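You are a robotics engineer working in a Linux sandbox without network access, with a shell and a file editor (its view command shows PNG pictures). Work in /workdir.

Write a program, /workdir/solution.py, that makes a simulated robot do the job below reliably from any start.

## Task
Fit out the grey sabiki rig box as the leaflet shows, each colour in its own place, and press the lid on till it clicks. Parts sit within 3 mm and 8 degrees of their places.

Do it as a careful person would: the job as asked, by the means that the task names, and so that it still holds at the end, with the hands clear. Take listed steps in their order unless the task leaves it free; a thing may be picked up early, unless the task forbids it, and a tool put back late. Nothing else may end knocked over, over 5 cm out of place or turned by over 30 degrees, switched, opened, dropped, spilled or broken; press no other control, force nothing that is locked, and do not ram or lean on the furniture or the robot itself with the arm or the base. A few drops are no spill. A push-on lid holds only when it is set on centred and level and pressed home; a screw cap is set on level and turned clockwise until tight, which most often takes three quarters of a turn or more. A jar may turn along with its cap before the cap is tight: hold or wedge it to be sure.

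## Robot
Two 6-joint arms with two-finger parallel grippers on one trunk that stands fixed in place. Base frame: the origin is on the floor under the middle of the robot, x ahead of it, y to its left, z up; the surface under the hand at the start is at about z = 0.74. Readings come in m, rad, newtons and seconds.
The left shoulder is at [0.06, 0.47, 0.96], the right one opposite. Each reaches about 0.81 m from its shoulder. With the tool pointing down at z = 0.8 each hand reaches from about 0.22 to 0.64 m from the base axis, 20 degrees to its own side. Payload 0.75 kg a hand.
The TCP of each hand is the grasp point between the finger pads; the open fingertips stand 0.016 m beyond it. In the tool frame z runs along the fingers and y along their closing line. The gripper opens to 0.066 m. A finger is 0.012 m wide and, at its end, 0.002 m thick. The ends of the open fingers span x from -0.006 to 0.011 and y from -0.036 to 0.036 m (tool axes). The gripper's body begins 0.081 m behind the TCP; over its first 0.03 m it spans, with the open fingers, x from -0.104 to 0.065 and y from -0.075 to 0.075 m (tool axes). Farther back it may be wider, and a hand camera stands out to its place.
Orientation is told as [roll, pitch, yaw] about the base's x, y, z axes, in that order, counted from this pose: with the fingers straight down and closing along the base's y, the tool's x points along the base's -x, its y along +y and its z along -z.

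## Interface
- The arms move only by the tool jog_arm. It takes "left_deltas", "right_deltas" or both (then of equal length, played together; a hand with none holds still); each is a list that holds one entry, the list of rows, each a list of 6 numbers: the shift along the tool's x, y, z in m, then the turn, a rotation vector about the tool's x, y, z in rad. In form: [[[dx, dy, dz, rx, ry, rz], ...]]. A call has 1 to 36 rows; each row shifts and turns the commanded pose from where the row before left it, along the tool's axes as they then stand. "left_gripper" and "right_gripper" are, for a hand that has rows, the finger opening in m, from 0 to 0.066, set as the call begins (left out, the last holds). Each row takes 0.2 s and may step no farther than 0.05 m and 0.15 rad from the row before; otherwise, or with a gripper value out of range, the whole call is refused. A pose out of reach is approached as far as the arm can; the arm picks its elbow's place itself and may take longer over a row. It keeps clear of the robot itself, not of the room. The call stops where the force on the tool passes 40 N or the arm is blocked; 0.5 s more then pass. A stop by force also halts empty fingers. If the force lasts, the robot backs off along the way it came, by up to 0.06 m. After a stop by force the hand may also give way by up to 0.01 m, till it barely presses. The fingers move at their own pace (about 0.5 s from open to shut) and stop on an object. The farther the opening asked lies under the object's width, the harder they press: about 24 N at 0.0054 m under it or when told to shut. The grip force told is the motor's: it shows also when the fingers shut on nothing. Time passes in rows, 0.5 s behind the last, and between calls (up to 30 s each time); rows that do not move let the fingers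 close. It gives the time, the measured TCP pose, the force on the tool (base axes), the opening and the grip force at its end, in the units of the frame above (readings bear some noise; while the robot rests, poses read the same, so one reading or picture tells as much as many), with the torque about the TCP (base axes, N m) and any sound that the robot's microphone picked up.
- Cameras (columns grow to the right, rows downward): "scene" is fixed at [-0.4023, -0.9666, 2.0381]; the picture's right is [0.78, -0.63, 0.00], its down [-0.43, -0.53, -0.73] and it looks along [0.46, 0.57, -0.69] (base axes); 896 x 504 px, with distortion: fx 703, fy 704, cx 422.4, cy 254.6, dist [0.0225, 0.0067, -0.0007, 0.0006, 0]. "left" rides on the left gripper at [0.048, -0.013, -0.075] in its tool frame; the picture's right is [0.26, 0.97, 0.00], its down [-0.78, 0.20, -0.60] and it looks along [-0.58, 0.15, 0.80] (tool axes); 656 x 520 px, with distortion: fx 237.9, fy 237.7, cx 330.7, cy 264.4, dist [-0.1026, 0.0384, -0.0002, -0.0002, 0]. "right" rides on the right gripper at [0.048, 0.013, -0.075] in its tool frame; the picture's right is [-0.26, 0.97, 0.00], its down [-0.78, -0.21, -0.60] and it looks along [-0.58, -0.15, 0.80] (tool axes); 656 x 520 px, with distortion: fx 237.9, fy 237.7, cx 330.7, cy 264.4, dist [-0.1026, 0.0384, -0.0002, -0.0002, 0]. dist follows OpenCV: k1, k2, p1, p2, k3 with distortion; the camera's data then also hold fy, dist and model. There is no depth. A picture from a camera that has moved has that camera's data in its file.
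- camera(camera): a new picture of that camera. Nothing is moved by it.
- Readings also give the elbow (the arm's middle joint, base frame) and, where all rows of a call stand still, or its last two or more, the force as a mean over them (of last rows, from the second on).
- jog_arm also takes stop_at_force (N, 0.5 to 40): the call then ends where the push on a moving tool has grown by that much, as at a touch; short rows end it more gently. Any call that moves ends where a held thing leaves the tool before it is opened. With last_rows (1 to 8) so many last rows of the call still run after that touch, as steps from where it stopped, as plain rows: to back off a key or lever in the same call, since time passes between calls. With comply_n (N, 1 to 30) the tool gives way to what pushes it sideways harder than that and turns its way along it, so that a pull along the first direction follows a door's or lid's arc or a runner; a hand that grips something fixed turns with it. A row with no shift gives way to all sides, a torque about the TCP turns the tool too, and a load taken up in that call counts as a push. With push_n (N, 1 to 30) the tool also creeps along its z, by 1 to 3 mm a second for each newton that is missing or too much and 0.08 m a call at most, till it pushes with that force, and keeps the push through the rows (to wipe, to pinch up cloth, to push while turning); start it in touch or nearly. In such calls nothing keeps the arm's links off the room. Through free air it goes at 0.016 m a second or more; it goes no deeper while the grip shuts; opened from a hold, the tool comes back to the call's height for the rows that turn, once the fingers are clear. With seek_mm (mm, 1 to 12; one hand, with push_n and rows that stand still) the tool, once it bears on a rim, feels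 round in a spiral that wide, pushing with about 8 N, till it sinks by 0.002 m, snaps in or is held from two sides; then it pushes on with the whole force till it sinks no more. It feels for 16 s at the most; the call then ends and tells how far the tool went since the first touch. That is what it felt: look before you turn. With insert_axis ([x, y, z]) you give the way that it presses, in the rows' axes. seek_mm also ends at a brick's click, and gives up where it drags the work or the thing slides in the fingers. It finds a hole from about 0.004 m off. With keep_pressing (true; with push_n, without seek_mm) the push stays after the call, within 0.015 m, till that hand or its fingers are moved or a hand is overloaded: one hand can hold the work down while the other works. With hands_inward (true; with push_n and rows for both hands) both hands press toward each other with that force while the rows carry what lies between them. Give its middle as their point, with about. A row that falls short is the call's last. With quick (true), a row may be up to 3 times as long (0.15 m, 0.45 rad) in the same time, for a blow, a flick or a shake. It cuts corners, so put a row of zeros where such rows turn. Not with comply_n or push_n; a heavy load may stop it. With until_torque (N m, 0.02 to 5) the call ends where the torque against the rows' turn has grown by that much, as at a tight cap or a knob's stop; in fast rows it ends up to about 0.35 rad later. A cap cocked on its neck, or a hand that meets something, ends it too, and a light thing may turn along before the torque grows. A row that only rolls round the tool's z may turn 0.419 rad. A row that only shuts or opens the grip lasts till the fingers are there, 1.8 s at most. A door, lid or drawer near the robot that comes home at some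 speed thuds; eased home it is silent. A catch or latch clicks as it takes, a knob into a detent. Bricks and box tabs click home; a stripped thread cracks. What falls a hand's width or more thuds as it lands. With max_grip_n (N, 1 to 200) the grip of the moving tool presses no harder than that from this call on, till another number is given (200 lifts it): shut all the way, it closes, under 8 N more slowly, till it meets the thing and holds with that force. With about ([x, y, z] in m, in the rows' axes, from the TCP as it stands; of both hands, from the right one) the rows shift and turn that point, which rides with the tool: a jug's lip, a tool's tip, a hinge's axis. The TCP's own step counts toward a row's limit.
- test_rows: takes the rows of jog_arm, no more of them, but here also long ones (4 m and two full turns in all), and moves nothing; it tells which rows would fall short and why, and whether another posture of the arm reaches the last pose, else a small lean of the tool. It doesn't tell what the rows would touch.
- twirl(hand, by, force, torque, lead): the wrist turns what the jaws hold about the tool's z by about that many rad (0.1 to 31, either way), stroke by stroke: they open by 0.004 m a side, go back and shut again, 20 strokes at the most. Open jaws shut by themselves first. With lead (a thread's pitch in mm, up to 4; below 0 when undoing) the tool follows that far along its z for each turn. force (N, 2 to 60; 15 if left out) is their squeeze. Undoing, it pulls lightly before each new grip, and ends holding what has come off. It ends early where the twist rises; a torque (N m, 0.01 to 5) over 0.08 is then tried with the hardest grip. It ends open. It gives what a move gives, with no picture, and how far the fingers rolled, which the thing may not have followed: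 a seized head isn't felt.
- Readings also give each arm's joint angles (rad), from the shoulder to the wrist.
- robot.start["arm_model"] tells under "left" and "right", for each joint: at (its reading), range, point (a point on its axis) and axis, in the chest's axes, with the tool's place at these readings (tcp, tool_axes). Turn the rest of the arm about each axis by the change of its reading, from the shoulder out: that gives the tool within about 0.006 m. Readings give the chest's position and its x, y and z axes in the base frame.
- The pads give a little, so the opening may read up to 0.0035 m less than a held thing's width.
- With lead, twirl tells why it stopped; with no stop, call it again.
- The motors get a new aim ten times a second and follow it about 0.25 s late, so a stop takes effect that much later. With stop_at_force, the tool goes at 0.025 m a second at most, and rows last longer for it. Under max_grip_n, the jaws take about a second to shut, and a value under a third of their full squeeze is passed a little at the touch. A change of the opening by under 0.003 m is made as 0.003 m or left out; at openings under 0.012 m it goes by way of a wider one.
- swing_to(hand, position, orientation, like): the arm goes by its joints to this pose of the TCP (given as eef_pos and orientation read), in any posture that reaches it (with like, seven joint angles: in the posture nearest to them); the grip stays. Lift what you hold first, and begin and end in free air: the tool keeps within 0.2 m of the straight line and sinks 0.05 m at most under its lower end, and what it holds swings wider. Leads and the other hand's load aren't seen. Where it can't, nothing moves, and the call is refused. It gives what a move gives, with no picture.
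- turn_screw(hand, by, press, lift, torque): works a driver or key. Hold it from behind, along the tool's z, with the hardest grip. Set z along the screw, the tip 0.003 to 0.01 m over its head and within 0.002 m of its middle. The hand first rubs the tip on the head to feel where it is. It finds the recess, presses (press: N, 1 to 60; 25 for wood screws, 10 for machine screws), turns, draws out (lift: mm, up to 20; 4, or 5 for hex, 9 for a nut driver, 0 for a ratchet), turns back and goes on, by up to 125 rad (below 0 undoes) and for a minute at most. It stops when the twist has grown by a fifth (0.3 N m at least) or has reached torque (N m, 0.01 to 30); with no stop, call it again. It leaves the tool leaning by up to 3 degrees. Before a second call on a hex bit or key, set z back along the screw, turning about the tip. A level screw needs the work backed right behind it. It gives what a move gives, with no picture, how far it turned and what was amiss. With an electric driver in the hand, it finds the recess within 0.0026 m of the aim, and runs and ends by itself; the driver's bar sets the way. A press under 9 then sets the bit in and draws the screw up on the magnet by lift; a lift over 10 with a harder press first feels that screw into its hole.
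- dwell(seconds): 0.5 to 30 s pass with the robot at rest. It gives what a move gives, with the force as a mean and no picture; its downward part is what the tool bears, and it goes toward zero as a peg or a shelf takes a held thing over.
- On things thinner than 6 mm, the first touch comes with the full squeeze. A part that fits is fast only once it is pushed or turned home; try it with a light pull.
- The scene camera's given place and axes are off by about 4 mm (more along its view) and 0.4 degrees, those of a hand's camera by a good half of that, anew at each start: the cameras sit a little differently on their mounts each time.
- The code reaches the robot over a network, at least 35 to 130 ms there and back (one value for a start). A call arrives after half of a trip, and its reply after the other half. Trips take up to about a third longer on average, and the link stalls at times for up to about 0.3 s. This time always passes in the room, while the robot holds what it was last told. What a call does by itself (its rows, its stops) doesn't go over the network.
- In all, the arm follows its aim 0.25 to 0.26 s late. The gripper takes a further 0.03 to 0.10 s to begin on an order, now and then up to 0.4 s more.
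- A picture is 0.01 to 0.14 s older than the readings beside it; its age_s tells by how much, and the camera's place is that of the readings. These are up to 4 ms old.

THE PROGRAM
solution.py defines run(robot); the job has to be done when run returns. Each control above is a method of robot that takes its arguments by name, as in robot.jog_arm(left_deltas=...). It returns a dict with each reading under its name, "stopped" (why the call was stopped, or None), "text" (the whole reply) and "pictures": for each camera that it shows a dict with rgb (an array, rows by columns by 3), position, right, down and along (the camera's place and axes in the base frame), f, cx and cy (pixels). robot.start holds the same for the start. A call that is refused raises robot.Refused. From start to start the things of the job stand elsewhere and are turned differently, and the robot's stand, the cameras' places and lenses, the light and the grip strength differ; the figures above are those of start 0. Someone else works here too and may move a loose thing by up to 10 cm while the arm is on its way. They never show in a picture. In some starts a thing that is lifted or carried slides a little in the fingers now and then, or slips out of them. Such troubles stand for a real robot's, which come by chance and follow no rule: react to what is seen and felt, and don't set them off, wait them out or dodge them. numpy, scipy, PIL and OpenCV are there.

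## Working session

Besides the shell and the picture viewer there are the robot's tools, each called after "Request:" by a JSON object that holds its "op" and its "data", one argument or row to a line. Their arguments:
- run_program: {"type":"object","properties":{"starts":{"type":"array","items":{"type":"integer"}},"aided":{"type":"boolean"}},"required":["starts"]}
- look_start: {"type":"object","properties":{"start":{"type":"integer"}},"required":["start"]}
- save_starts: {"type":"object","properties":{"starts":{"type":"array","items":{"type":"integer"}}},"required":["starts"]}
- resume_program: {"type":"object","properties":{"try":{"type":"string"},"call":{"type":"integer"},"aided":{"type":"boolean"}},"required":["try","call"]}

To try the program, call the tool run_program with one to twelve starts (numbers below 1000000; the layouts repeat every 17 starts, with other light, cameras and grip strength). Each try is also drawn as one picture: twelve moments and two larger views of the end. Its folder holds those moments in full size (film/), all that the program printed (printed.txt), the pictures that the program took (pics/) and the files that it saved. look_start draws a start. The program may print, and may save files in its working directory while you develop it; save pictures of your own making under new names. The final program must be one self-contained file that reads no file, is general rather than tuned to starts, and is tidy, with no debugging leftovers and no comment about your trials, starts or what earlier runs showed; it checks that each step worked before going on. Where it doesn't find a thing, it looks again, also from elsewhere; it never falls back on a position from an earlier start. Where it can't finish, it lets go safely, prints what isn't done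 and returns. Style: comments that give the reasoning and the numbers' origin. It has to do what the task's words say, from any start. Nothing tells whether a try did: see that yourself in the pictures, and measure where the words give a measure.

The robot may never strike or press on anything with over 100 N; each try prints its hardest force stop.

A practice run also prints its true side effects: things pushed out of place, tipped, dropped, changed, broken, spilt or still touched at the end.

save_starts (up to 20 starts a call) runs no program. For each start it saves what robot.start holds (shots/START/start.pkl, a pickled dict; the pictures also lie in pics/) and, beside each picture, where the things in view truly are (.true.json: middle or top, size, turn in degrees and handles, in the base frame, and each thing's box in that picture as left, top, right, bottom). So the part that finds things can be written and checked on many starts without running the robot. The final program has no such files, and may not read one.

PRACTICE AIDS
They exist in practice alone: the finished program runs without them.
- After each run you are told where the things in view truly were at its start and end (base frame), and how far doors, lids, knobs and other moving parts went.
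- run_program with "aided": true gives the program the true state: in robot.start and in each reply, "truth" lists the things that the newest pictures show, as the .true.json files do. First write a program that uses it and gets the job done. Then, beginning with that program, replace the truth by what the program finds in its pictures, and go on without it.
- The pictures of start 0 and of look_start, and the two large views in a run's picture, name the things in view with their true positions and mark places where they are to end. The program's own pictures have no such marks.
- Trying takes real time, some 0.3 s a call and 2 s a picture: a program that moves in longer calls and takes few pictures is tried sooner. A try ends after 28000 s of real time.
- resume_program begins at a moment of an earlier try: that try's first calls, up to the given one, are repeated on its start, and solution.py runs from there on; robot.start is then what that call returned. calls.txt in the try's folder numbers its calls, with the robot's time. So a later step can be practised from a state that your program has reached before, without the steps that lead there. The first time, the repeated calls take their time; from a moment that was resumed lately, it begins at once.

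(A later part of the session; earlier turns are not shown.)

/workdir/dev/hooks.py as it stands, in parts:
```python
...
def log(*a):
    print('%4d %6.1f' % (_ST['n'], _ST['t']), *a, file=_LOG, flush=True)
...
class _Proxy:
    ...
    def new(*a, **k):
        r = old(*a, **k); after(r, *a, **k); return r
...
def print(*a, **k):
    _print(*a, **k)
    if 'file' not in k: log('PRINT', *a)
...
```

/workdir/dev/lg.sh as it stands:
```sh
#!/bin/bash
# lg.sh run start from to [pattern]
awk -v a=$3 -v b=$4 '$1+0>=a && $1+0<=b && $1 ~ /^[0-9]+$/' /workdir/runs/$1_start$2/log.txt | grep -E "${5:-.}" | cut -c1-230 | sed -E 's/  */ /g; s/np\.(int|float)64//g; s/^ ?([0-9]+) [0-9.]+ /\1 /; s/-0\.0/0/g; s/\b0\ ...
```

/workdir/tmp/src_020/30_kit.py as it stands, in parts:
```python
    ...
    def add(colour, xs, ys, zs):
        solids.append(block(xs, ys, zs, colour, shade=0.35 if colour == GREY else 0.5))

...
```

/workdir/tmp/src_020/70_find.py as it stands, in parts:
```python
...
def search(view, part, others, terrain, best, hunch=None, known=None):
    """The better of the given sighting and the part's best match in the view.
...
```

View /workdir/tmp/a.png

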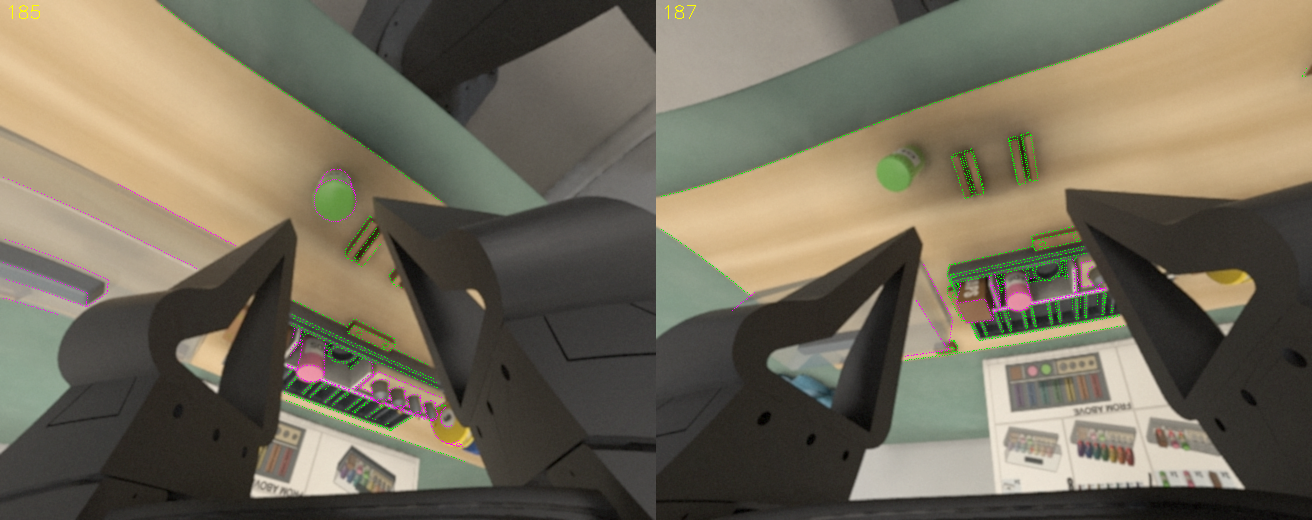

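```bash
cd /workdir && python3 dev/show.py 020 160 185 6 290,150,390,240 plain 2>&1 | tail -3; cp tmp/a.png tmp/b.png; python3 dev/show.py 020 160 185 6 290,150,390,240; python3 -c "
from PIL import Image
a,b=Image.open('tmp/a.png'),Image.open('tmp/b.png');c=Image.new('RGB',(a.width*2,a.height));c.paste(b,(0,0));c.paste(a,(a.width,0));c.save('tmp/a.png')"; cat src/20_vision.py
```

```text
# ------------------------------------------------------------------ pictures

class View:
    """A picture with its lens and the pose of its camera (columns: right, down, along)."""

    def __init__(self, picture):
        self.rgb = np.asarray(picture["rgb"])[:, :, :3].astype(np.float32)
        self.size = np.array(self.rgb.shape[1::-1])
        self.focal = np.array([picture["f"], picture.get("fy", picture["f"])])
        self.middle = np.array([picture["cx"], picture["cy"]])
        self.lens = np.array(picture.get("dist", np.zeros(5)), float)
        axes = np.array([picture["right"], picture["down"], picture["along"]], float).T
        self.told = pose(1000 * np.array(picture["position"]), squared_up(axes))
        self.pose = self.told
        self.hand = []          # the bodies that ride with the camera and hide part of its picture

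    @property
    def eye(self):
        return self.pose[:3, 3]

    def _distort(self, flat):
        k1, k2, p1, p2, k3 = self.lens
        x, y = flat[..., 0], flat[..., 1]
        r = x * x + y * y
        gain = 1 + r * (k1 + r * (k2 + r * k3))
        return np.stack([x * gain + 2 * p1 * x * y + p2 * (r + 2 * x * x),
                         y * gain + p1 * (r + 2 * y * y) + 2 * p2 * x * y], -1)

    def pixels(self, points):
        local = (points - self.eye) @ self.pose[:3, :3]
        return self._distort(local[..., :2] / np.maximum(local[..., 2:], 1.0)) * self.focal + self.middle

    def rays(self, pixels):
        seen = (np.asarray(pixels, float) - self.middle) / self.focal
        flat = seen.copy()
        for _ in range(12):
            flat += 0.8 * (seen - self._distort(flat))
        return unit(np.concatenate([flat, np.ones_like(flat[..., :1])], -1) @ self.pose[:3, :3].T)

    def at_height(self, pixels, z):
        rays = self.rays(pixels)
        return self.eye + rays * (z - self.eye[2]) / np.minimum(rays[..., 2:], -1e-6)

    def shows(self, pixels, margin=3):
        inside = (pixels > margin) & (pixels < (self.size - 1 - margin).astype(np.float32))
        return inside[..., 0] & inside[..., 1]

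    def colours(self, pixels):
        return lookup(self.rgb, pixels)

    @functools.lru_cache(maxsize=5)
    def slopes(self, blur):
        """Gradients in x and y of the blurred picture, and that picture."""
        soft = cv2.GaussianBlur(self.rgb, (0, 0), blur)
        return cv2.Sobel(soft, -1, 1, 0, scale=0.125), cv2.Sobel(soft, -1, 0, 1, scale=0.125), soft


def lookup(image, pixels):
    """Bilinear samples of an image at pixel positions of any shape."""
    pixels = np.asarray(pixels, np.float32)
    flat = pixels.reshape(-1, 2)
    padded = np.zeros((len(flat) // 512 * 512 + 512, 2), np.float32)
    padded[:len(flat)] = flat
    found = cv2.remap(image, padded.reshape(-1, 512, 2), None, cv2.INTER_LINEAR, borderMode=cv2.BORDER_REPLICATE)
    return found.reshape(len(padded), -1)[:len(flat)].reshape(pixels.shape[:-1] + image.shape[2:])


DARK = 12.0     # grey levels added before ratios are taken, so that grain in the shadows is no edge
GLOOM = (50, 42, 35)
SHADOW = 0.6    # the hand's shadow takes up to half of the light off a part


class Edges:
    """The visible edge points of some bodies, each with the change of colour expected across it.

    Colour changes are ratios, so they hold under any brightness and colour cast. With 'shadow',
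    either side may also lie in a shadow that deep (a logarithm), such as the hand casts on a part.
    """

    def __init__(self, view, bodies, others, most=1200, side=1.2, shun=(), shadow=0.0):
        points, runs, lots = [], [], []
        for body in bodies:
            shape = body.shape
            facing = ((carry(inverse(body.pose), view.eye) - shape.points) * shape.normals).sum(-1) > 0
            rows = np.flatnonzero((facing[0] != facing[1]) | (facing[0] & shape.sharp))
            points.append(carry(body.pose, shape.points[rows]))
            runs.append(shape.runs[rows] @ body.pose[:3, :3].T)
            lots.append(shape.lots[rows])
        points, runs, lots = map(np.concatenate, (points, runs, lots))
        pixels = view.pixels(points)
        along = view.pixels(points + runs) - pixels
        length = np.linalg.norm(along, axis=1)
        inside = view.shows(pixels) & ((points - view.eye) @ view.pose[:3, 2] > 10)
        # About one point in 2 px is all that holds news; about half of those picked turn out hidden.
        pitch = max(2.0, np.minimum(length[inside], 8).sum() / (2 * most))
        rows = np.flatnonzero(inside & (lots < length / pitch))
        everything = list(bodies) + list(others) + list(shun)
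        distance = np.linalg.norm(points[rows] - view.eye, axis=1)
        rows = rows[cast(everything, view.eye, unit(points[rows] - view.eye))[0] > distance - 0.4]
        across = unit(along[rows])[:, ::-1] * [1, -1]
        _, colour, owner = cast(everything, view.eye, view.rays(
            np.concatenate([pixels[rows] + side * across, pixels[rows] - side * across])))
        change = np.subtract(*np.split(np.log(colour + DARK), 2))
        size = np.linalg.norm(change, axis=1)
        keep = size > 0.12
        if shun:
            # Beside a finger the finger's own outline would be taken for the edge.
            probes = np.concatenate([pixels[rows] + (side + 3) * across, pixels[rows] - (side + 3) * across])
            keep &= (cast(shun, view.eye, view.rays(probes))[2] < 0).reshape(2, -1).all(0)
        rows = rows[keep]
        self.view, self.points, self.runs, self.size = view, points[rows], runs[rows], size[keep]
        changes = [unit(change)]
        if shadow:
            # The side of a neighbouring part may be all but black in the gap between the two.
            neighbour = (owner >= len(bodies)) & np.array([body.loose for body in everything])[owner]
            gloomy = np.subtract(*np.split(np.log(np.where(neighbour[:, None], GLOOM, colour) + DARK), 2))
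            changes += [0.88 * unit(change - shadow), 0.88 * unit(change + shadow), unit(gloomy)]
        self.changes = np.stack(changes, 1)[keep].astype(np.float32)

    def __len__(self):
        return len(self.points)

    def in_picture(self, motion, pivot):
        """Pixels, their derivatives by a step about the pivot, and the directions across the edges."""
        points = carry(motion, self.points)
        pixels = self.view.pixels(points)
        by_shift = np.stack([self.view.pixels(points + 0.1 * axis) - pixels for axis in (X, Y, Z)], -1) / 0.1
        by_turn = np.cross((points - pivot)[:, None], by_shift)
        across = unit(np.einsum("nij,nj->ni", by_shift, self.runs @ motion[:3, :3].T))[:, ::-1] * [1, -1]
        return pixels, np.concatenate([by_shift, by_turn], -1), across

    def response(self, pixels, across, blur):
        """How much the picture at pixels (points x trials x 2) looks like each edge, from 0 to 1, and the raw slope."""
        gx, gy, soft = (np.ascontiguousarray(lookup(image, pixels).swapaxes(1, 2)) for image in self.view.slopes(blur))
        nx, ny = across.T.astype(np.float32)[:, :, None, None]
        slope = gx * nx + gy * ny
        scale = np.float32(2.5 * np.hypot(blur, 0.8)) / (soft + DARK)       # from a blurred step's slope to its height
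        wanted = np.maximum((self.changes @ (slope * scale)).max(1), 0)
        total = ((gx * gx + gy * gy) * scale * scale).sum(1)
        # An edge of another direction or another colour change counts for little.
        strength = wanted * wanted * wanted / (total + 1e-4)
        half = np.minimum(0.25 * self.size, 0.25).astype(np.float32)[:, None]
        return strength ** 2 / (strength ** 2 + half ** 2) * self.view.shows(pixels, 1), (self.changes @ slope).max(1)

    def measure(self, motion, pivot, reach):
        """Across each point: its derivatives by a step, and the offsets (px) and strengths of the three best edges."""
        pixels, slopes, across = self.in_picture(motion, pivot)
        offsets = np.arange(-np.ceil(reach) - 1, np.ceil(reach) + 2)
        strength, slope = self.response(pixels[:, None] + offsets[:, None] * across[:, None], across,
                                        0.8 if reach < 7 else 1.5)
        before, here, after = slope[:, :-2], slope[:, 1:-1], slope[:, 2:]
        strength = strength[:, 1:-1] * ((here > before) & (here >= after))
        place = (offsets[1:-1] + 0.5 * (before - after) / np.minimum(before + after - 2 * here, -1e-6)).clip(-99, 99)
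        best = np.argsort(-strength, axis=1)[:, :3]
        return (np.einsum("ni,nij->nj", across, slopes),
                np.take_along_axis(place, best, 1), np.take_along_axis(strength, best, 1))


class Match:
    """Outcome of a fit: the pose, its covariance, and the share of the expected edges that was seen."""

    def __init__(self, where, cov, score, count):
        self.pose, self.cov, self.score, self.count = where, cov, score, count


RANDOM = np.random.default_rng(0)


def rough_steps(edges, pivot, cov, blurs, keep):
    """The best few steps from a random search within the covariance, narrowed down blur by blur."""
    values, vectors = np.linalg.eigh(cov)
    root = vectors * np.sqrt(values.clip(0))
    pixels, slopes, across = edges.in_picture(np.eye(4), pivot)
    moves = (slopes @ root).astype(np.float32)
    sway = np.sqrt((moves ** 2).sum(1).mean(0)) + 1e-6          # px moved per standard deviation
    trials = RANDOM.normal(size=(int(np.clip(2 * sway @ sway, 900, 5000)), 6))
    trials[0] = 0
    for blur in blurs:
        places = pixels[:, None].astype(np.float32) + (moves @ trials.T.astype(np.float32)).transpose(0, 2, 1)
        score = edges.response(places, across, blur)[0].mean(0) - 0.004 * (trials ** 2).sum(1)
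        ranked = trials[np.argsort(-score)]
        best = []
        for trial in ranked[:200]:
            if len(best) < 6 and all(np.linalg.norm((trial - b) * sway) > 1.5 * blur for b in best):
                best.append(trial)
        jitter = RANDOM.normal(size=(len(best), 60, 6)) * np.minimum(0.6 * blur / sway, 0.6)
        jitter[:, 0] = 0
        trials = (np.array(best)[:, None] + jitter).reshape(-1, 6)
    return [root @ b for b in best[:keep]]


def refine(edge_sets, frame, step, cov, reaches, prior=None):
    """Fit the pose of a frame that carries the edges, seen in one view or several, starting a step away from it."""
    information = np.linalg.inv(cov)
    prior = frame if prior is None else prior
    now = nudged(frame, step)
    normal, score, count = information, 0.0, sum(map(len, edge_sets))
    if count < 8:
        return Match(now, cov, score, count)
    for reach in reaches:
        found = [edges.measure(now @ inverse(frame), now[:3, 3], reach) for edges in edge_sets if len(edges)]
        jacobian, place, strength = map(np.concatenate, zip(*found))
        off, step = difference(now, prior), np.zeros(6)
        for width in np.geomspace(reach / 2, max(reach / 5, 0.7), 6):
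            miss = place - (jacobian @ step)[:, None]
            weight = strength * np.exp(-0.5 * (miss / width) ** 2)
            weight /= weight.sum(1, keepdims=True) + 0.25
            # Neighbouring points share their errors: together they count as 1 px each, not a fraction.
            scale = 1 / max(width, 1.0) ** 2
            normal = information + scale * jacobian.T @ (weight.sum(1)[:, None] * jacobian)
            step = np.linalg.solve(normal, scale * jacobian.T @ (weight * place).sum(1) - information @ off)
        score = (strength * np.exp(-0.5 * (place - (jacobian @ step)[:, None]) ** 2)).max(1).mean()
        now = nudged(now, step)
    return Match(now, np.linalg.inv(normal), score, count)


def sway_px(edges, pivot, cov):
    """How far the edges may lie off in the picture (root mean square, px)."""
    slopes = edges.in_picture(np.eye(4), pivot)[1]
    return np.sqrt(np.einsum("nij,jk,nik->n", slopes, cov, slopes).mean())


def align(view, bodies, others, frame, cov, **options):
    """Match of the frame that carries the bodies; the bodies themselves are left where they are."""
    edges = Edges(view, bodies, others, 500, **options)
    if len(edges) < 8:
        return Match(frame, cov, 0.0, 0)
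    sway = sway_px(edges, frame[:3, 3], cov)
    steps = [np.zeros(6)]
    if sway > 3:
        blurs = [blur for blur in (8.0, 5.0, 3.0, 1.5) if blur < sway / 2.5] or [1.5]
        coarse = Edges(view, bodies, others, 200, side=max(blurs[0] / 1.5, 1.2), **options)
        if len(coarse) >= 8:
            steps += rough_steps(coarse, frame[:3, 3], cov, blurs + [1.5], 3)
    reaches = (8, 4) if sway > 3 else (5,)
    return max((refine([edges], frame, step, cov, reaches) for step in steps), key=lambda m: m.score)


def fit_body(view, body, others, cov, shun=()):
    """Match of one body near its pose."""
    rough = align(view, [body], others, body.pose, cov, shun=shun, shadow=SHADOW)
    edges = Edges(view, [Body(body.shape, rough.pose)], others, shun=shun, shadow=SHADOW)
    return refine([edges], rough.pose, np.zeros(6), cov, (4, 2.5), prior=body.pose)


def fit_in_stereo(views, body, others, cov):
    """Match of one body in views from several sides, which tell its distance far better than its size in one does."""
    where = body.pose
    for reaches in ((8, 4), (4, 2.5)):
        edge_sets = [Edges(view, [Body(body.shape, where)], others, shun=view.hand, shadow=SHADOW) for view in views]
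        match = refine(edge_sets, where, np.zeros(6), cov, reaches, prior=body.pose)
        where = match.pose
    return match


def fit_camera(view, bodies, others, frame, cov, shun=()):
    """Correct the view's pose by bodies that are known to stand still.

    The camera rides on the frame, as do the shunned bodies (the fingers and what they hold);
    all are moved. Returns the match of the frame.
    """
    def ride(world_motion):
        back = inverse(world_motion)
        view.pose = back @ view.pose
        for body in shun:
            body.pose = back @ body.pose
        return back

    now = ride(align(view, bodies, others, frame, cov, shun=shun).pose @ inverse(frame)) @ frame
    edges = Edges(view, bodies, others, 1500, shun=shun)
    match = refine([edges], now, np.zeros(6), cov, (4, 2.5), prior=now @ inverse(frame) @ now)
    match.pose = ride(match.pose @ inverse(now)) @ now
    return match
```

View /workdir/tmp/a.png

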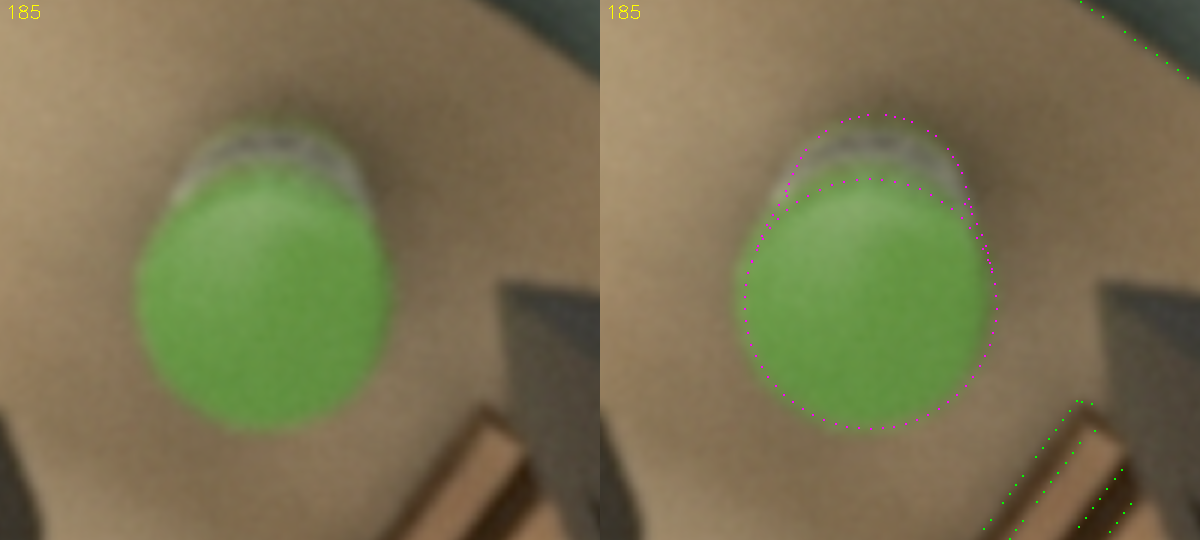

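```bash
cd /workdir && cat > tmp/t20.py <<'E'
import re,glob,collections,numpy as np
D=collections.defaultdict(list)
for f in glob.glob('runs/01[5-7]_*/log.txt')+glob.glob('runs/020_*/log.txt'):
    seen=set()
    for l in open(f):
        m=re.search(r' see (.*?) (True|False) (.*?) moved',l)
        if m:
            s=[float(x.split('/')[0]) for x in m.group(3).split()]
            if s and max(s)>0.15 and m.group(1) not in seen:
                seen.add(m.group(1));D[m.group(1)].append((max(s),f[5:17]))
for k,v in D.items():
    v.sort();print(k,len(v),'median %.2f'%np.median([a for a,_ in v]),' '.join('%.2f(%s)'%(a,b.replace('_start',':')) for a,b in v[:4]))
E
python3 tmp/t20.py; grep -n "least_score" src/*.py | cut -c1-170; cat src/40_parts.py | sed -n 1,140p
```

```text
sinker rack 36 median 0.83 0.75(016:112) 0.75(017:136) 0.76(017:146) 0.77(017:148)
16 mm sinker 36 median 0.74 0.56(020:155) 0.62(020:154) 0.63(017:144) 0.63(020:164)
14 mm sinker 36 median 0.69 0.43(020:155) 0.52(016:135) 0.54(016:114) 0.57(020:162)
12 mm sinker 35 median 0.62 0.47(016:119) 0.47(020:155) 0.53(016:114) 0.53(017:140)
10 mm sinker 34 median 0.57 0.43(017:152) 0.43(020:162) 0.46(017:136) 0.47(017:140)
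long divider 39 median 0.87 0.73(015:15/) 0.75(017:137) 0.75(020:156) 0.77(015:117)
short divider 34 median 0.81 0.64(020:155) 0.66(020:164) 0.67(016:119) 0.69(017:136)
snap carton 34 median 0.59 0.19(016:111) 0.21(020:162) 0.41(016:114) 0.41(020:156)
pink bead tube 34 median 0.56 0.46(016:119) 0.46(020:162) 0.47(016:111) 0.50(020:160)
green bead tube 34 median 0.44 0.28(020:160) 0.31(016:133) 0.33(016:115) 0.34(020:162)
purple winder 33 median 0.72 0.66(016:120) 0.66(017:146) 0.66(020:161) 0.67(016:119)
blue winder 33 median 0.75 0.67(016:115) 0.69(016:111) 0.70(016:119) 0.71(017:136)
teal winder 33 median 0.72 0.64(017:146) 0.66(016:119) 0.66(020:161) 0.68(016:120)
green winder 33 median 0.75 0.68(016:112) 0.68(016:120) 0.68(017:136) 0.69(017:146)
yellow winder 33 median 0.68 0.59(017:146) 0.61(020:155) 0.62(020:164) 0.64(017:144)
orange winder 33 median 0.70 0.63(016:133) 0.63(020:161) 0.64(017:140) 0.65(016:120)
red winder 33 median 0.73 0.66(016:133) 0.67(017:136) 0.68(020:161) 0.71(016:120)
lid 32 median 0.67 0.57(017:146) 0.58(017:137) 0.58(017:144) 0.59(020:161)
src/40_parts.py:65:        self.least_score = 0.3          # the share of its edges that has to show
src/40_parts.py:177:    rack.least_score = 0.5
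src/70_find.py:199:    least = part.least_score if known is None else 0.2
src/80_bench.py:93:        best, bar, others, last = None, part.least_score, self.around(part), part.pose
src/80_bench.py:99:            bar = max(bar, part.least_score + 0.1)
src/80_bench.py:116:        bar = load.part.least_score
src/80_bench.py:270:            if found.score > best.score and found.edges > part.least_score:
src/85_work.py:242:    if found.edges < part.least_score + 0.05:
# ------------------------------------------------------------------ the parts
# A part's own axes have their origin in its middle and lie along the kit's once it is in place.

PAD = np.array([3.8, 0, 11])        # tool axes: the middle of a fingertip's last 10 mm
FULL_GRIP = 200


def spins(axis, count):
    result = np.tile(np.eye(4), (count, 1, 1))
    result[:, :3, :3] = Rotation.from_rotvec(np.outer(np.arange(count) * 2 * np.pi / count, axis)).as_matrix()
    return result


def products(first, second):
    return (first[:, None] @ second).reshape(-1, 4, 4)


def step(x=0, y=0, z=0, about_x=0, about_y=0):
    return np.array([x, y, z, about_x * DEG, about_y * DEG, 0])


# How firmly a part's footing fixes it: standard deviations of its lean (degrees) and its height (mm).
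LEVEL, SLOTTED, PERCHED = (0.3, 0.1), (2, 0.15), (4, 1.5)


class Berth:
    """A pose to set a part down in, the heights of the rims that it has to pass, and the way there as steps from that pose.

    The first step is in free air; on the later ones the part may touch walls.
    While it passes the rims, the wrist wags it by so many degrees.
    """

    def __init__(self, where, rims=(), way=None, wag=0):
        self.pose, self.rims, self.wag = where, rims, wag
        self.depth = max(rims, default=0)
        self.way = way or [step(z=z) for z in (self.depth + 2.5, self.depth - 4.5) if z > 1.5] + [step(z=-0.5)]

    def at(self, where):
        return Berth(where, self.rims, self.way, self.wag)

    def ceiling(self, height):
        """How high a part that was sent to this height may stay by friction and still have passed the rims above."""
        if not self.rims:
            return 8        # on the bare board, a part that stops early just sits lower in the fingers
        rim = min([rim for rim in self.rims if rim > height] + [6] * int(height < 0))      # at the end, the box's lowest rib
        return max(0.8 * rim, rim - 1.3)


class Part(Body):
    """One thing of the kit: its shape, how it can be held and lie, and where it belongs."""

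    loose = True

    def __init__(self, name, solids, berth, holds, turns=(), axis=None, homes=(), squeeze=FULL_GRIP, spare=0):
        super().__init__(Shape(solids), None)
        self.name, self.berth, self.axis, self.homes = name, berth, axis, list(homes)
        self.colour = solids[0].colour
        # What to look for it by: each key is a colour (None for holes) and the corners of the patches that have it.
        self.keys = [(self.colour, [np.vstack([solid.corners[::len(solid.corners) // 16 or 1] for solid in solids
                                               if (solid.colour == self.colour).all()])])]
        self.squeeze = squeeze          # N
        self.spare = spare              # mm it may be let fall when the fingers have no room at the very bottom
        self.relays = list(homes)       # where it can wait upright for another grip
        self.host = None                # the part that it sits in
        self.least_score = 0.3          # the share of its edges that has to show
        self.tolerance = (2.7, 7)       # the task's 3 mm and 8 degrees, less what the camera may be off
        self.snaps = False              # whether it clicks home
        self.labels = []                # what tells its sides apart: a face's pose and its picture, 2 px a millimetre
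        self.half = np.abs(self.shape.corners).max(0)
        self.tallest = min(self.half.max() / 1.2, 30)       # how high its middle can be with it other than upright
        self.footing = SLOTTED
        self.last = np.eye(4)           # where it was when it got lost
        self.tried = None               # the arm and the tool's pose of the latest grip on it
        self.grudges = []               # those of the grips that came to nothing
        self.mirages = []               # spots where it seemed to be but could not be taken
        self.ambiguous = False          # whether a close look still has to tell which way it lies

        # Twins are the turns that leave the part looking the same.
        flips = np.eye(4)[None]
        for flip in turns:
            flips = products(flips, spins(flip, 2))
        self.twins = flips if axis is None else products(flips, spins(axis, 24))
        self.fine_twins = flips if axis is None else products(flips, spins(axis, 360))

        # A hold is a pad point, a closing line, a width and a cost; the hand may come from any side of it.
        grips = []
        for point, closing, _, _ in holds:
            first = pose(axes=np.c_[np.cross(Z, closing), closing, -Z] if closing[2] == 0 else np.c_[Y, Z, X])
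            grips.append(pose(point) @ products(spins(closing, 48) @ first, spins(Z, 2)) @ pose(-PAD))
        self.grips = np.concatenate(grips)
        self.widths, self.grip_costs = np.repeat([hold[2:] for hold in holds], 96, axis=0).T

    @property
    def place(self):
        return self.berth.pose if self.host is None else self.host.pose @ self.berth.pose

    def lose(self, mirage=False):
        if self.pose is not None:
            self.mirages += [self.pose[:3, 3]] * mirage
            self.last, self.pose = self.pose, None

    def twin_nearest(self, target, where):
        twins = target @ self.fine_twins
        return twins[np.einsum("nij,ij->n", twins[:, :3, :3], where[:3, :3]).argmax()]

    def error(self, where, target):
        """Distance (mm) and angle (degrees) from a target."""
        off = difference(where, self.twin_nearest(target, where))
        return np.linalg.norm(off[:3]), np.linalg.norm(off[3:]) / DEG

    def distinct(self, poses):
        """The poses, less those that are twins of an earlier one."""
        found, twins = [], np.zeros((1, 9))
        for where in poses:
            if (twins @ where[:3, :3].ravel()).max() < 2.99:        # the trace of a turn by 6 degrees
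                found.append(where)
                twins = np.vstack([twins, (where @ self.fine_twins)[:, :3, :3].reshape(-1, 9)])
        return found

    def righted(self, where):
        """The twin of a pose that has the same side up as one of the rests, so that their grips agree."""
        twins, ups = where @ self.fine_twins, np.array([rest[2, :3] for rest in self.rests])
        kept = np.einsum("nii->n", self.fine_twins)
        return twins[((twins[:, 2, :3] @ ups.T).max(1) + 1e-4 * kept).argmax()]

    def look_alikes(self, where):
        """The poses on the same footing that fill the same space to 2 mm, this one first; none stands on its head."""
        cube = Rotation.create_group("O").as_matrix()
        others = [where @ pose(axes=axes) for axes in cube if np.abs(np.abs(axes) @ self.half - self.half).max() < 2]
        others = self.distinct([where] + [self.righted(other) for other in others if other[2, 2] > -0.5])
        return [raised(other, (np.abs(other[2, :3]) - np.abs(where[2, :3])) @ self.half) for other in others]

    def rests(self):
        """The poses in which it can lie on a level top at the origin, twins left out."""
        found = []
        for vector in (0 * X, X, -X, Y, -Y, 2 * X):
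            lying = turn(vector * np.pi / 2)
            up = lying[2, :3]
            footprint = np.sort(self.half[np.abs(up) < 0.5])
```

```bash
cd /workdir && cat dev/ed.py; ./dev/lg.sh 020 156 0 400 "green bead|PRINT" | cut -c1-200 | head -50
```

```text
def sub(path, old, new, count=1):
    s=open(path).read(); assert old in s, (path, old); open(path,'w').write(s.replace(old,new,count))
def between(path, a, b, new):
    s=open(path).read(); i=s.index(a); j=s.index(b,i) if b else len(s); open(path,'w').write(s[:i]+new+s[j:])
G,V,K,P,A,L,F,B,W=['/workdir/src/'+n+'.py' for n in('10_geom','20_vision','30_kit','40_parts','50_arm','60_plan','70_find','80_bench','85_work')];H='/workdir/dev/hooks.py'
19 search green bead tube 1.36 [134.7 -225.5 -6.6] z[0.95 -0.31 0. ] x[0.31 0.95 -0. ] (0.3, 0.1)
164 pick green bead tube ('right', 454, 22.2, 0)
166 see green bead tube True 0.62/138 0.62/138 moved (-0.1 -0.1 0 | 0 0 -0.3) at [134.6 -225.6 -6.6] (0.3, 0.1)
166 search again green bead tube 1.60 [134.6 -225.6 -6.6] z[0.95 -0.32 0. ] x[0.32 0.95 0. ] (0.3, 0.1)
169 see green bead tube True 0.45/127 moved (-1.1 -0.1 0 | 0.7 0.9 0.9) at [133.5 -225.6 -6.6] (1, 0.1)
169 PRINT green bead tube: it does not go in as it is held
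179 search green bead tube 1.25 [-125.9 70.2 11.3] z[0.95 -0.32 -0. ] x[0.32 0.95 -0. ] (0.3, 0.1)
179 search green bead tube 1.34 [-126.1 70.6 11.4] z[0.95 -0.32 0. ] x[0.32 0.95 -0. ] (0.3, 0.1)
179 examine green bead tube 0.37/1.31 [-126. 70.5 11.4] z[0.95 -0.31 0. ] x[0.31 0.95 0. ] (0.3, 0.1) hunch [-126.1 70.6 11.4] z[0.95 -0.32 0. ] x[0.32 0.95 -0. ]
179 pick green bead tube ('left', 72, 22.2, 0)
181 see green bead tube True 0.38/133 0.38/133 moved (-0.3 -0.3 0 | -0.1 -0.2 0) at [-126.3 70.2 11.4] (0.3, 0.1)
184 see green bead tube True 0.30/116 moved (-1.7 -0.8 0 | -0.5 -0.4 -1.1) at [-128. 69.3 11.4] (1, 0.1)
187 GO_IN green bead tube True height 0 relay
189 pick green bead tube ('left', 84, 22.2, 0)
191 see green bead tube True 0.40/128 0.40/128 moved (-1.8 0.7 0 | -0.1 0.1 0.8) at [-125.8 67.7 11.4] (0.3, 0.1)
194 see green bead tube True 0.50/119 moved (-0.5 0.4 -0.1 | -0.4 0.4 0.9) at [-126.2 68.2 11.3] (1, 0.1)
198 GO_IN green bead tube True height 0 final
201 confirm green bead tube 0.59/104 0.59/105 0.27/129 0.27/129 0.61/107 moved (0.6 -0.9 0 | 1.2 -1.6 0) (2, 0.15)
201 == FIT green bead tube True (0.6 -0.9 0 | 1.2 -1.6 0)
345 PRINT The box is fitted out and shut.
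```

```bash
cd /workdir && cat src/60_plan.py; sed -n 140,290p src/40_parts.py
```

```text
# ------------------------------------------------------------------ room for the hand

class Terrain:
    """The height of whatever stands on the table, on a grid of 1 mm in kit axes."""

    CORNER, SIZE = np.array([-320, -600]), (720, 1200)

    def __init__(self, bodies, base=None):
        self.heights = np.full(self.SIZE, TABLE_Z, np.float32) if base is None else base.heights.copy()
        self._grown = {}
        for body in bodies:
            for solid in body.shape.solids:
                self._add(solid, body.pose)

    def _add(self, solid, where):
        corners = carry(where, solid.corners)[:, :2] - self.CORNER
        low, high = np.floor(corners.min(0)).clip(0, self.SIZE).astype(int), np.ceil(corners.max(0) + 1).clip(0, self.SIZE).astype(int)
        x, y = np.ogrid[low[0]:high[0], low[1]:high[1]]
        normals = solid.normals @ where[:3, :3].T
        offsets = solid.offsets + normals @ where[:3, 3] - normals[:, :2] @ self.CORNER
        top, bottom = np.full((x.size, y.size), np.inf), np.full((x.size, y.size), -np.inf)
        for (a, b, c), offset in zip(normals, offsets):
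            # Steep faces are pushed out by a third of a cell, so that thin plates leave no gaps.
            limit = (offset + 0.3 * np.hypot(a, b) - a * x - b * y) / (c if abs(c) > 1e-6 else 1e-6)
            top, bottom = (top, np.maximum(bottom, limit)) if c < -1e-6 else (np.minimum(top, limit), bottom)
        patch = self.heights[low[0]:high[0], low[1]:high[1]]
        patch[:] = np.where(top > bottom, np.maximum(patch, top), patch)

    def grown(self, margin):
        if margin not in self._grown:
            offsets = np.arange(-int(margin), int(margin) + 1)
            disc = (np.hypot(*np.meshgrid(offsets, offsets)) <= margin).astype(np.uint8)
            self._grown[margin] = cv2.dilate(self.heights, disc)
        return self._grown[margin]

    def under(self, points, margin):
        """The greatest height within the margin of each point."""
        cells = np.rint(points[..., :2] - self.CORNER).astype(np.int32)
        return self.grown(margin)[cells[..., 0].clip(0, self.SIZE[0] - 1), cells[..., 1].clip(0, self.SIZE[1] - 1)]

    def room(self, poses, points, margin):
        """For each pose, how far the points that it carries stay above the terrain."""
        placed = points.astype(np.float32) @ np.swapaxes(poses[:, :3, :3], 1, 2).astype(np.float32) + poses[:, None, :3, 3].astype(np.float32)
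        return (placed[..., 2] - self.under(placed, margin)).min(1)

    def free_spots(self):
        """The four roomiest spots on the bare board, each with its distance from anything else."""
        bare = cv2.distanceTransform((np.abs(self.heights) < 0.5).astype(np.uint8), cv2.DIST_L2, 5)
        for _ in range(4):
            cell = np.unravel_index(bare.argmax(), bare.shape)
            yield np.r_[cell + self.CORNER, 0], bare[cell]
            cv2.circle(bare, (int(cell[1]), int(cell[0])), 80, 0, -1)


def finger_points(opening, width):
    """Points on both fingers when open, and on their tips when shut on this width."""
    points = []
    for back in (0, 2.5, 5, 8, 12, 17, 23, 30, 38, 47, 57, 68):
        xs = np.linspace(-1.2 - 0.36 * back, 8.8 + 0.2 * back + 6 * (back > 55), 4 + int(back > 10) + int(back > 25))
        points += [(x, opening / 2 + 1.1 + 0.43 * back, 15.7 - back) for x in xs]
        points += [(x, width / 2 + 0.1 * back + 0.5, 15.7 - back) for x in xs[[0, -1]]]
    return np.vstack([points, np.multiply(points, [1, -1, 1])])


def body_points():
    """Points on the gripper's body, within the robot's data and as the scene camera shows it.

    The fingers' rail is wide but shallow; the camera stands out in front and a narrow housing behind.
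    """
    points = [(x, y, z) for x, z in ((-32, -111), (-32, -81), (-16, -81), (0, -81), (16, -81), (32, -81), (32, -111))
              for y in np.linspace(-75, 75, 11)]
    points += [(x, y, z) for x, z in ((42, -74), (58, -66), (68, -76), (68, -95)) for y in np.linspace(-28, 28, 5)]
    points += [(x, y, z) for x, z in ((-62, -110), (-76, -104), (-90, -98), (-104, -92), (-110, -104), (-116, -118))
               for y in np.linspace(-24, 24, 4)]
    points += [(60 * np.cos(a), 60 * np.sin(a), z) for a in np.arange(12) * np.pi / 6 for z in (-150, -200, -240)]
    return np.array(points)


BODY_POINTS = body_points()
DECK_X, DECK_Z = 185, 855       # base frame: by test_rows, the robot keeps its hands out of the space before and under these

# From roomy to tight: the gap at each side of the part, the gap around the fingers, and a cost.
FITS = ((7, 5, 0), (5, 3.5, 0.1), (3.5, 2.5, 0.3), (2.5, 1.5, 0.7), (2, 0.9, 1.5))
SNUG = (0.5, 0, 1.6)    # enough to let go: the neighbours that the fingers then nudge all have a millimetre of play
TRAVEL_Z = 72       # above all that stands on the board; the lid's handle is the highest at 62


def opening_for(width, gap):
    return min(width + 2 * gap, WIDE_OPEN)


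def posture_cost(arm, tools):
    q = arm.calibration.joints(tools)
    low, high = arm.links.limits
    spare = np.minimum(q - low, high - q).min(1)
    # Near a straight elbow or wrist, small moves of the hand need large ones of the joints.
    cost = 4 * (0.9 - q[:, 2]).clip(0) ** 2 + 4 * (0.6 - q[:, 4]).clip(0) ** 2 + 0.02 * np.abs(q[:, 5])
    cost += 100 * (0.15 - spare).clip(0) ** 2 + 40 * (0.65 - q[:, 2]).clip(0) ** 2
    in_base = arm.links.forward(q)
    x, z = (in_base[:, axis, :3] @ BODY_POINTS.T + in_base[:, axis, 3:] for axis in (0, 2))
    on_deck = ((x < DECK_X) & (z < DECK_Z)).any(1)
    return np.where((spare > 0.02) & (q[:, 2] > 0.45) & (q[:, 4] > 0.3) & ~on_deck, cost, np.inf)


def rate(arm, terrain, tools, width, spare=0):
    """The cost of having the hand at each of these poses around a part, and the opening to use there."""
    cost = posture_cost(arm, tools) + 0.5 * (np.arccos(-tools[:, 2, 2].clip(-1, 1)) / (45 * DEG)) ** 2
    cost += 1.5 * (tools[:, 2, :3] @ arm.mount[:3, 2] + 0.75).clip(0) ** 2      # a camera that looks down sees best
    opening = np.zeros(len(tools))
    rows = np.flatnonzero(np.isfinite(cost))
    # The body should keep 9 mm off everything; it may come nearer only where nothing else will do.
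    wide, narrow = (terrain.room(tools[rows], BODY_POINTS, margin) for margin in (9, 4))
    cost[rows] += np.where(wide > 3, (1 - wide / 20).clip(0) ** 2, np.where(narrow > 0, 6, np.inf))
    cost[rows[np.isinf(posture_cost(arm, pose(40 * Z) @ tools[rows]))]] = np.inf        # the way down from above
    rows = np.flatnonzero(np.isfinite(cost))
    for gap, margin, price in FITS + (SNUG,) * bool(spare):
        lifted = raised(np.eye(4), spare) @ tools[rows]
        fits = terrain.room(lifted, finger_points(opening_for(width, gap), width), margin) > 0.8
        cost[rows[fits]] += price
        opening[rows[fits]] = opening_for(width, gap)
        rows = rows[~fits]
    cost[rows] = np.inf
    return cost, opening


def rate_grips(arm, terrain, part, poses, spare=0):
    """The cost of each of the part's grips (columns) at each of its poses (rows)."""
    cost = np.full((len(poses), len(part.grips)), np.inf)
    ups = poses[:, 2, :3]
    # The hand comes straight down, so the fingers have to close about level, and it leans 60 degrees at most.
    fair = (ups @ part.grips[:, :3, 2].T < -0.49) & (np.abs(ups @ part.grips[:, :3, 1].T) < 0.3) & clear_grips(part)
    for width in np.unique(part.widths):
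        rows, columns = np.nonzero(fair & (part.widths == width))
        if len(rows):
            tools = poses[rows] @ part.grips[columns]
            keys = np.rint(tools[:, :3].reshape(-1, 12) * np.tile([200, 200, 200, 5], 3) + 0.123) @ np.sqrt(np.arange(2, 14) + 0.37)
            _, firsts, copies = np.unique(keys, return_index=True, return_inverse=True)
            cost[rows, columns] = rate(arm, terrain, tools[firsts], width, spare)[0][copies] + part.grip_costs[columns] / 2
    return cost


@functools.cache
def clear_grips(part):
    """Which grips keep the gripper's body 4 mm off the part itself."""
    points = BODY_POINTS @ np.swapaxes(part.grips[:, :3, :3], 1, 2) + part.grips[:, None, :3, 3]
    low, high = part.shape.corners.min(0) - 4, part.shape.corners.max(0) + 4
    near = ((points > low) & (points < high)).all(-1)
    inside = np.zeros_like(near)
    for solid in part.shape.solids:
        inside[near] |= (points[near] @ solid.normals.T - solid.offsets < 4).all(-1)
    return ~inside.any(1)


class Route:
    """The cheapest way of a part to its place: with one grip, or set down and taken anew up to twice."""

    REGRIP = 2.0

    def __init__(self, part, arms, terrain):
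        self.part, self.arms, self.terrain = part, arms, terrain
        self.berths = [part.berth.at(where) for where in part.place @ part.twins]
        # A part from a holder keeps the bearing that it has there, which is the leaflet's.
        self.to_go = np.where(np.arange(len(self.berths)) > 0, 0.4 * bool(part.homes), 0.0)
        self.finals = len(self.berths)
        self.placing = self._rate(self.berths, part.spare)
        self.widened = False        # whether stops on the way have been taken into account
        self.short = 0              # mm by which the fingers may fall short of the picked grip

    def _rate(self, berths, spare):
        poses = np.array([berth.pose for berth in berths])
        return np.array([rate_grips(arm, self.terrain, self.part, poses, spare) for arm in self.arms])

    def _add_stops(self):
        part, stops = self.part, []
        for berth in part.relays:
            if self.terrain.under(berth.pose[:3, 3], 0) < berth.pose[2, 3] - 8:     # no other part sits there
                stops += [berth.at(where) for where in berth.pose @ part.twins]
        if not part.relays or part.host is not None:
            for spot_at, room in self.terrain.free_spots():
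                stops += [Berth(pose(spot_at) @ spin @ rest) for rest in part.rests for spin in spins(Z, 24)
                          if np.linalg.norm((rest[:3, :3] @ part.half)[:2]) + 5 < room]
        self.widened = True
        if not stops:
            return
        costs = self._rate(stops, 0)
        self.berths += stops
        self.placing = np.concatenate([self.placing, costs], 1)
        self.to_go = np.r_[self.to_go, np.full(len(stops), np.inf)]
        for _ in range(2):
            self.to_go[self.finals:] = self.REGRIP + (costs + self._onward()[:, None]).min((0, 2))

    def _onward(self):
        """For each arm and grip, the cost of all that follows the pick."""
        return (self.placing + self.to_go[:, None]).min(1)

    def pick(self, working, favoured=None):
        """The arm and the number of the grip to take the part with from where it is now, or None."""
        bias = np.zeros((len(self.arms), len(self.part.grips)))
        bias += [[0.15 * (arm is not working)] for arm in self.arms]
        for arm, tool in self.part.grudges:
            alike = np.einsum("nij,ij->n", (self.part.pose @ self.part.grips)[:, :3, :3], tool[:3, :3]) > 2.8    # 26 degrees
            bias[self.arms.index(arm)] += 0.4 * alike
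        if favoured is not None:
            bias[self.arms.index(favoured[0]), favoured[1]] -= 0.5
        # Where nothing else will do, the fingertips may come to rest on something a little short of the grip.
        for self.short in (0, 3):
            cost = self._rate([Berth(self.part.pose)], self.short)[:, 0] + bias
            if (cost + self._onward()).min() > self.REGRIP + 0.5 and not self.widened:
                self._add_stops()
            total = cost + self._onward()
            if np.isfinite(total.min()):
                arm, grip = np.unravel_index(total.argmin(), total.shape)
                return self.arms[arm], grip
        return None

    def rule_out(self, berth):
        """Give up a berth, with its twins, for the present grip."""
        if not self.widened:
            self._add_stops()
        self.to_go[[np.allclose(other.pose[:3, 3], berth.pose[:3, 3]) for other in self.berths]] = np.inf

    def berth_for(self, arm):
        """The berth to bring the part to as it sits in the hand, and whether that is its place; or None."""
        tools = np.array([berth.pose for berth in self.berths]) @ inverse(arm.load.pose)
        total = self.to_go.copy()
        for rows, spare in ((slice(self.finals), self.part.spare), (slice(self.finals, None), 0)):
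            total[rows] += rate(arm, self.terrain, tools[rows], arm.load.width, spare)[0]
        total[(tools[:, 2, 2] > -0.45) | (np.abs(tools[:, 2, 1]) > 0.3)] = np.inf
        if np.isfinite(total.min()):
            return self.berths[total.argmin()], total.argmin() < self.finals
        if not self.widened:
            self._add_stops()
            return self.berth_for(arm)
        return None


            footprint = np.sort(self.half[np.abs(up) < 0.5])
            height = -(self.shape.corners @ up).min()
            steady = footprint[0] > 0.2 * height and (height <= self.tallest or up[2] > 0.5)
            if steady and not any((self.twins[:, :3, :3] @ up @ other[2, :3]).max() > 0.99 for other in found):
                found.append(raised(lying, height))
        return found


def plate(half, colour):
    return block(*[(-h, h) for h in half], colour)


def level(degrees):
    return np.array([np.cos(degrees * DEG), np.sin(degrees * DEG), 0])


def in_front_row(y, half_height, room):
    """A berth between the front wall and the rail, for a part that has this much room each way along x.

    The wall stands 20 mm over the floor, the ribs across 12 mm and the rail 6 mm. So the part passes one rim
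    at a time, keeping off the wall and the corners at first, and is then leant on the wall to pass the rail.
    """
    clear, lean, inward = 1.5, 2 * room - 3.2, -y / 120
    return Berth(pose((BAY_X, y, FLOOR_Z + half_height)), (20, 12, 6),
                 [step(clear, inward, 22.5), step(clear, inward, 15.5), step(lean, 0, 7), step(lean, 0, -0.5)])


HOLES = {8: -31.5, 7: -9.5, 6: 12.5, 5: 34.5}       # the rack's holes along its length, by the sinker's radius
HOLE_DEPTH = 22


def make_rack():
    solids = [plate((14.9, 45.9, 15), (230, 194, 141))]
    solids += [spot(r + 0.9, (0, y), 15, (80, 63, 43)) for r, y in HOLES.items()]
    holds = [((0, y, z), X, 29.8, cost + abs(y) / 60) for y in (0, -15, 15) for z, cost in ((10.5, 0), (0, 0.5), (12.5, 4))]
    holds += [((x, y, 0), Z, 30, 0.5 + abs(x) / 4) for x in (0, -12.5, 12.5) for y in (-20.5, 23.5)]     # between the holes
    rack = Part("sinker rack", solids, in_front_row(58, 15, 0.6), holds, spare=4)
    rack.least_score = 0.5
    rack.tallest = 46       # too long to be held by its ends, it gets off its side only by way of standing on one
    # Its wood is hardly told from the board's, but its holes are.
    rack.keys.insert(0, (None, [hole.corners[24::2] for hole in solids[1:]]))
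    across, along = np.mgrid[-11:11:0.5, -43:43:0.5]
    wood = np.all([np.hypot(across, along - y) > r for r, y in HOLES.items()], 0)
    rack.labels = [(pose(15 * Z, np.c_[Y, -X, Z]), wood.astype(np.float32))]
    return rack


def make_sinker(radius, rack):
    solids = [lathe([(radius, -21.5), (radius, 12.5), (radius / 2, 16.5)], (105, 98, 95))]
    holds = [((0, 0, z), level(a), 2 * radius, cost) for a in range(0, 180, 15) for z, cost in ((8.5, 0), (0, 0.5))]
    holds.append(((0, 0, -2.5), Z, 38, 1.5))
    berth = Berth(pose((0, HOLES[radius], 15 - HOLE_DEPTH + 21.5)), [HOLE_DEPTH])
    sinker = Part(f"{2 * radius} mm sinker", solids, berth, holds, axis=Z, spare=4,
                  homes=[Berth(pose((STRIP_X, STRIP_YS[radius], 3 + 21.5)), [9])])
    sinker.host = rack
    return sinker


def make_long_divider():
    # Its length leaves 0.6 mm at each end. So it goes in tipped: the low end first, with room to spare,
    # and the other follows while the first is kept against its wall. An end that comes down beside its slot
    # only pivots the plate in the fingers and is not felt, so both ends are wagged by 2 mm to find their slots.
    way = [step(y=y, z=z, about_x=-2.8) for y, z in ((-0.9, 28), (-0.9, 20.5), (2.2, 17.5), (2.2, 10))]
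    # Tipped like that, the ends pass the 20 mm wall while the middle is 5 mm higher and 5 mm lower.
    berth = Berth(pose((DIVIDER_X, 0, FLOOR_Z + 16)), (25, 15), way + [step(y=0.5, z=2), step(z=-0.5)], wag=1.1)
    holds = [((0, y, 9), X, 3, abs(y) / 90 + (y / 75) ** 2) for y in range(-90, 91, 15)]
    return Part("long divider", [plate((1.5, 107.4, 16), WHITE)], berth, holds, turns=(Z, X),
                homes=[Berth(pose((RAIL_X, RAIL_Y, 16)), [12])])


def make_short_divider(groove_y, clip_y):
    holds = [((0, 0, 12.5), Y, 3, 0), ((0, 0, 12.5), X, 29.8, 2)]
    return Part("short divider", [plate((14.9, 1.5, 17), WHITE)], in_front_row(groove_y, 17, 0.6), holds, turns=(Z, X),
                homes=[Berth(pose((CLIP_X, clip_y, 17)), [12])], spare=3)


# The word on the carton, 36 x 13 mm. It reads from the bottom up, and nothing else tells the top from the bottom.
SNAPS = (" ####  ## ###   ####  ######  #### ",
         "## ### ######   ####  ## ### ## ###",
         "####   ######  ###### ###### ####  ",
         "  #### ######  ###### #####    ####",
         "## ### ## ###  ###### ###    ## ###",
         " ####  ## ### ### ### ###     #### ")


def make_carton():
    holds = [((0, 0, z), closing, width, cost) for closing, width in ((X, 28.4), (Y, 26.5))
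             for z, cost in ((16.5, 0), (0, 0.3))] + [((0, 0, 0), Z, 48, 1)]
    carton = Part("snap carton", [plate((14.4, 13.4, 24), (135, 85, 60))], in_front_row(-90.5, 24, 1.3),
                  holds, turns=(Z,), squeeze=8)
    word = cv2.resize((np.array([list(row) for row in SNAPS]) == "#").astype(np.float32), (72, 26))
    carton.labels = [(pose(14.4 * side * X, np.c_[Z, -side * Y, side * X]), word) for side in (-1, 1)]
    return carton


def make_tube(name, colour, y):
    solids = [lathe([(10.75, -23.2), (10.75, 12.5)], colour), lathe([(11.35, 12.5), (11.35, 23.2)], colour)]
    holds = [((0, 0, z), level(a), width, cost) for a in range(0, 180, 15)
             for z, width, cost in ((18, 22.2, 0), (0, 21, 0.3), (7, 21, 0.6), (-9, 21, 0.6))] + [((0, 0, 0), Z, 46.4, 1)]
    return Part(f"{name} bead tube", solids, Berth(pose((BAY_X, y, FLOOR_Z + 23.2)), [10.5]), holds, axis=Z, squeeze=15)


WINDERS = {"red": (172, 48, 42), "orange": (228, 112, 43), "yellow": (232, 182, 45), "green": (65, 115, 60),
           "teal": (46, 108, 100), "blue": (56, 82, 130), "purple": (118, 74, 138)}     # in the leaflet's order


def make_winder(name, slot_y):
    """A winder's own z is its axis, which lies along the box."""
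    on_edge = rotation(X * np.pi / 2)
    solids = [lathe([(26.5, 2.2 * s), (26.5, 7.5 * s)], WINDERS[name], facets=48) for s in (-1, 1)]
    solids += [lathe([(25.9, -2.2), (25.9, 2.2)], (185, 180, 160)), lathe([(10.2, -7.55), (10.2, 7.55)], (215, 200, 180))]
    slots = {y: Berth(pose((WINDER_X, y, FLOOR_Z + 26.5), on_edge), [16]) for y in SLOT_YS}
    holds = [(17 * level(a), Z, 15, 0) for a in range(0, 360, 30)]
    holds += [((0, 0, 0), level(a), 53, 1) for a in range(0, 180, 15)]
    winder = Part(f"{name} winder", solids, slots[slot_y], holds, turns=(X,), axis=Z,
                  homes=[Berth(pose((STAND_X, y, 26.2), on_edge), [14]) for y in STAND_YS])
    winder.relays += slots.values()
    return winder


def make_lid():
    solids = [block((-7, 7), (-39.4, 39.4), (23, 39), (95, 90, 88)), plate((53.4, 114.2, 23), (190, 165, 140))]
    holds = [((0, y, 32), X, 14, abs(y) / 40) for y in range(-30, 31, 10)]
    loose = SHOULDER_Z + 1      # where its rim rests till it is pressed home
    rims = LIP_Z - loose, (LIP_Z - loose) / 2       # with just one end on the lip, its middle is half as high
    lid = Part("lid", solids, Berth(pose((0, 0, loose + 23)), rims), holds, turns=(Z,))
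    lid.snaps = True
    lid.tolerance = (2, 2)      # with one side on the lip it leans by 2.7 degrees or more
    return lid


def leaflet_steps():
    """The parts, in the groups and the order of the leaflet's steps 2 to 8."""
    rack = make_rack()
    return [[rack],
            [make_sinker(radius, rack) for radius in HOLES],
            [make_long_divider()],
            [make_short_divider(*ys) for ys in zip(GROOVE_YS, CLIP_YS)],
            [make_carton(), make_tube("pink", (240, 130, 155), RING_YS[1]), make_tube("green", (132, 195, 73), RING_YS[0])],
            # The far slots first: their winders change hands in a middle slot, which has to be free for that.
            [make_winder(*pair) for pair in zip(WINDERS, SLOT_YS)][::-1],
            [make_lid()]]


# The leaflet: an A3 card that leans back by 29.5 degrees, with its lower edge at the origin.
EASEL = Shape([Solid([[(x + dx, y, z) for dx, y in ((0, -210), (0, 210), (3, 210), (3, -210))]
                      for x, z in ((0, 0), (149, 263))], (250, 240, 225))])
```

```bash
cd /workdir && grep -h " see .*tube False" runs/0{0[5-9],1,2}*/log.txt 2>/dev/null | grep -v "\-16[23]" | awk '{print $4,$8,$9}' | sort | uniq -c | sort -k3 | head -40; echo; grep -h " see .*carton False" runs/01*/log.txt runs/02*/log.txt | awk '{print $4,$7,$8}' | sort -k2 | tr '\n' ';'
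```

```text
      1 green 0.04/107 0.05/107
      1 green 0.04/111 0.06/114
      1 pink 0.12/124 0.15/117
      1 pink 0.12/124 0.17/117
      1 pink 0.13/123 0.13/121
      1 pink 0.13/124 0.17/118
      1 pink 0.15/120 0.16/121
      1 pink 0.15/123 0.16/121
      1 pink 0.18/108 0.19/121
      1 pink 0.20/87 0.35/84
      1 pink 0.22/99 0.25/93
      1 green 0.27/102 moved
      1 green 0.91/8 moved

snap 0.18/116 0.19/116;snap 0.20/115 0.22/151;snap 0.20/117 0.20/118;snap 0.21/115 0.21/115;snap 0.21/115 0.22/115;snap 0.21/116 0.21/116;snap 0.21/117 0.17/115;snap 0.22/116 0.22/116;
```

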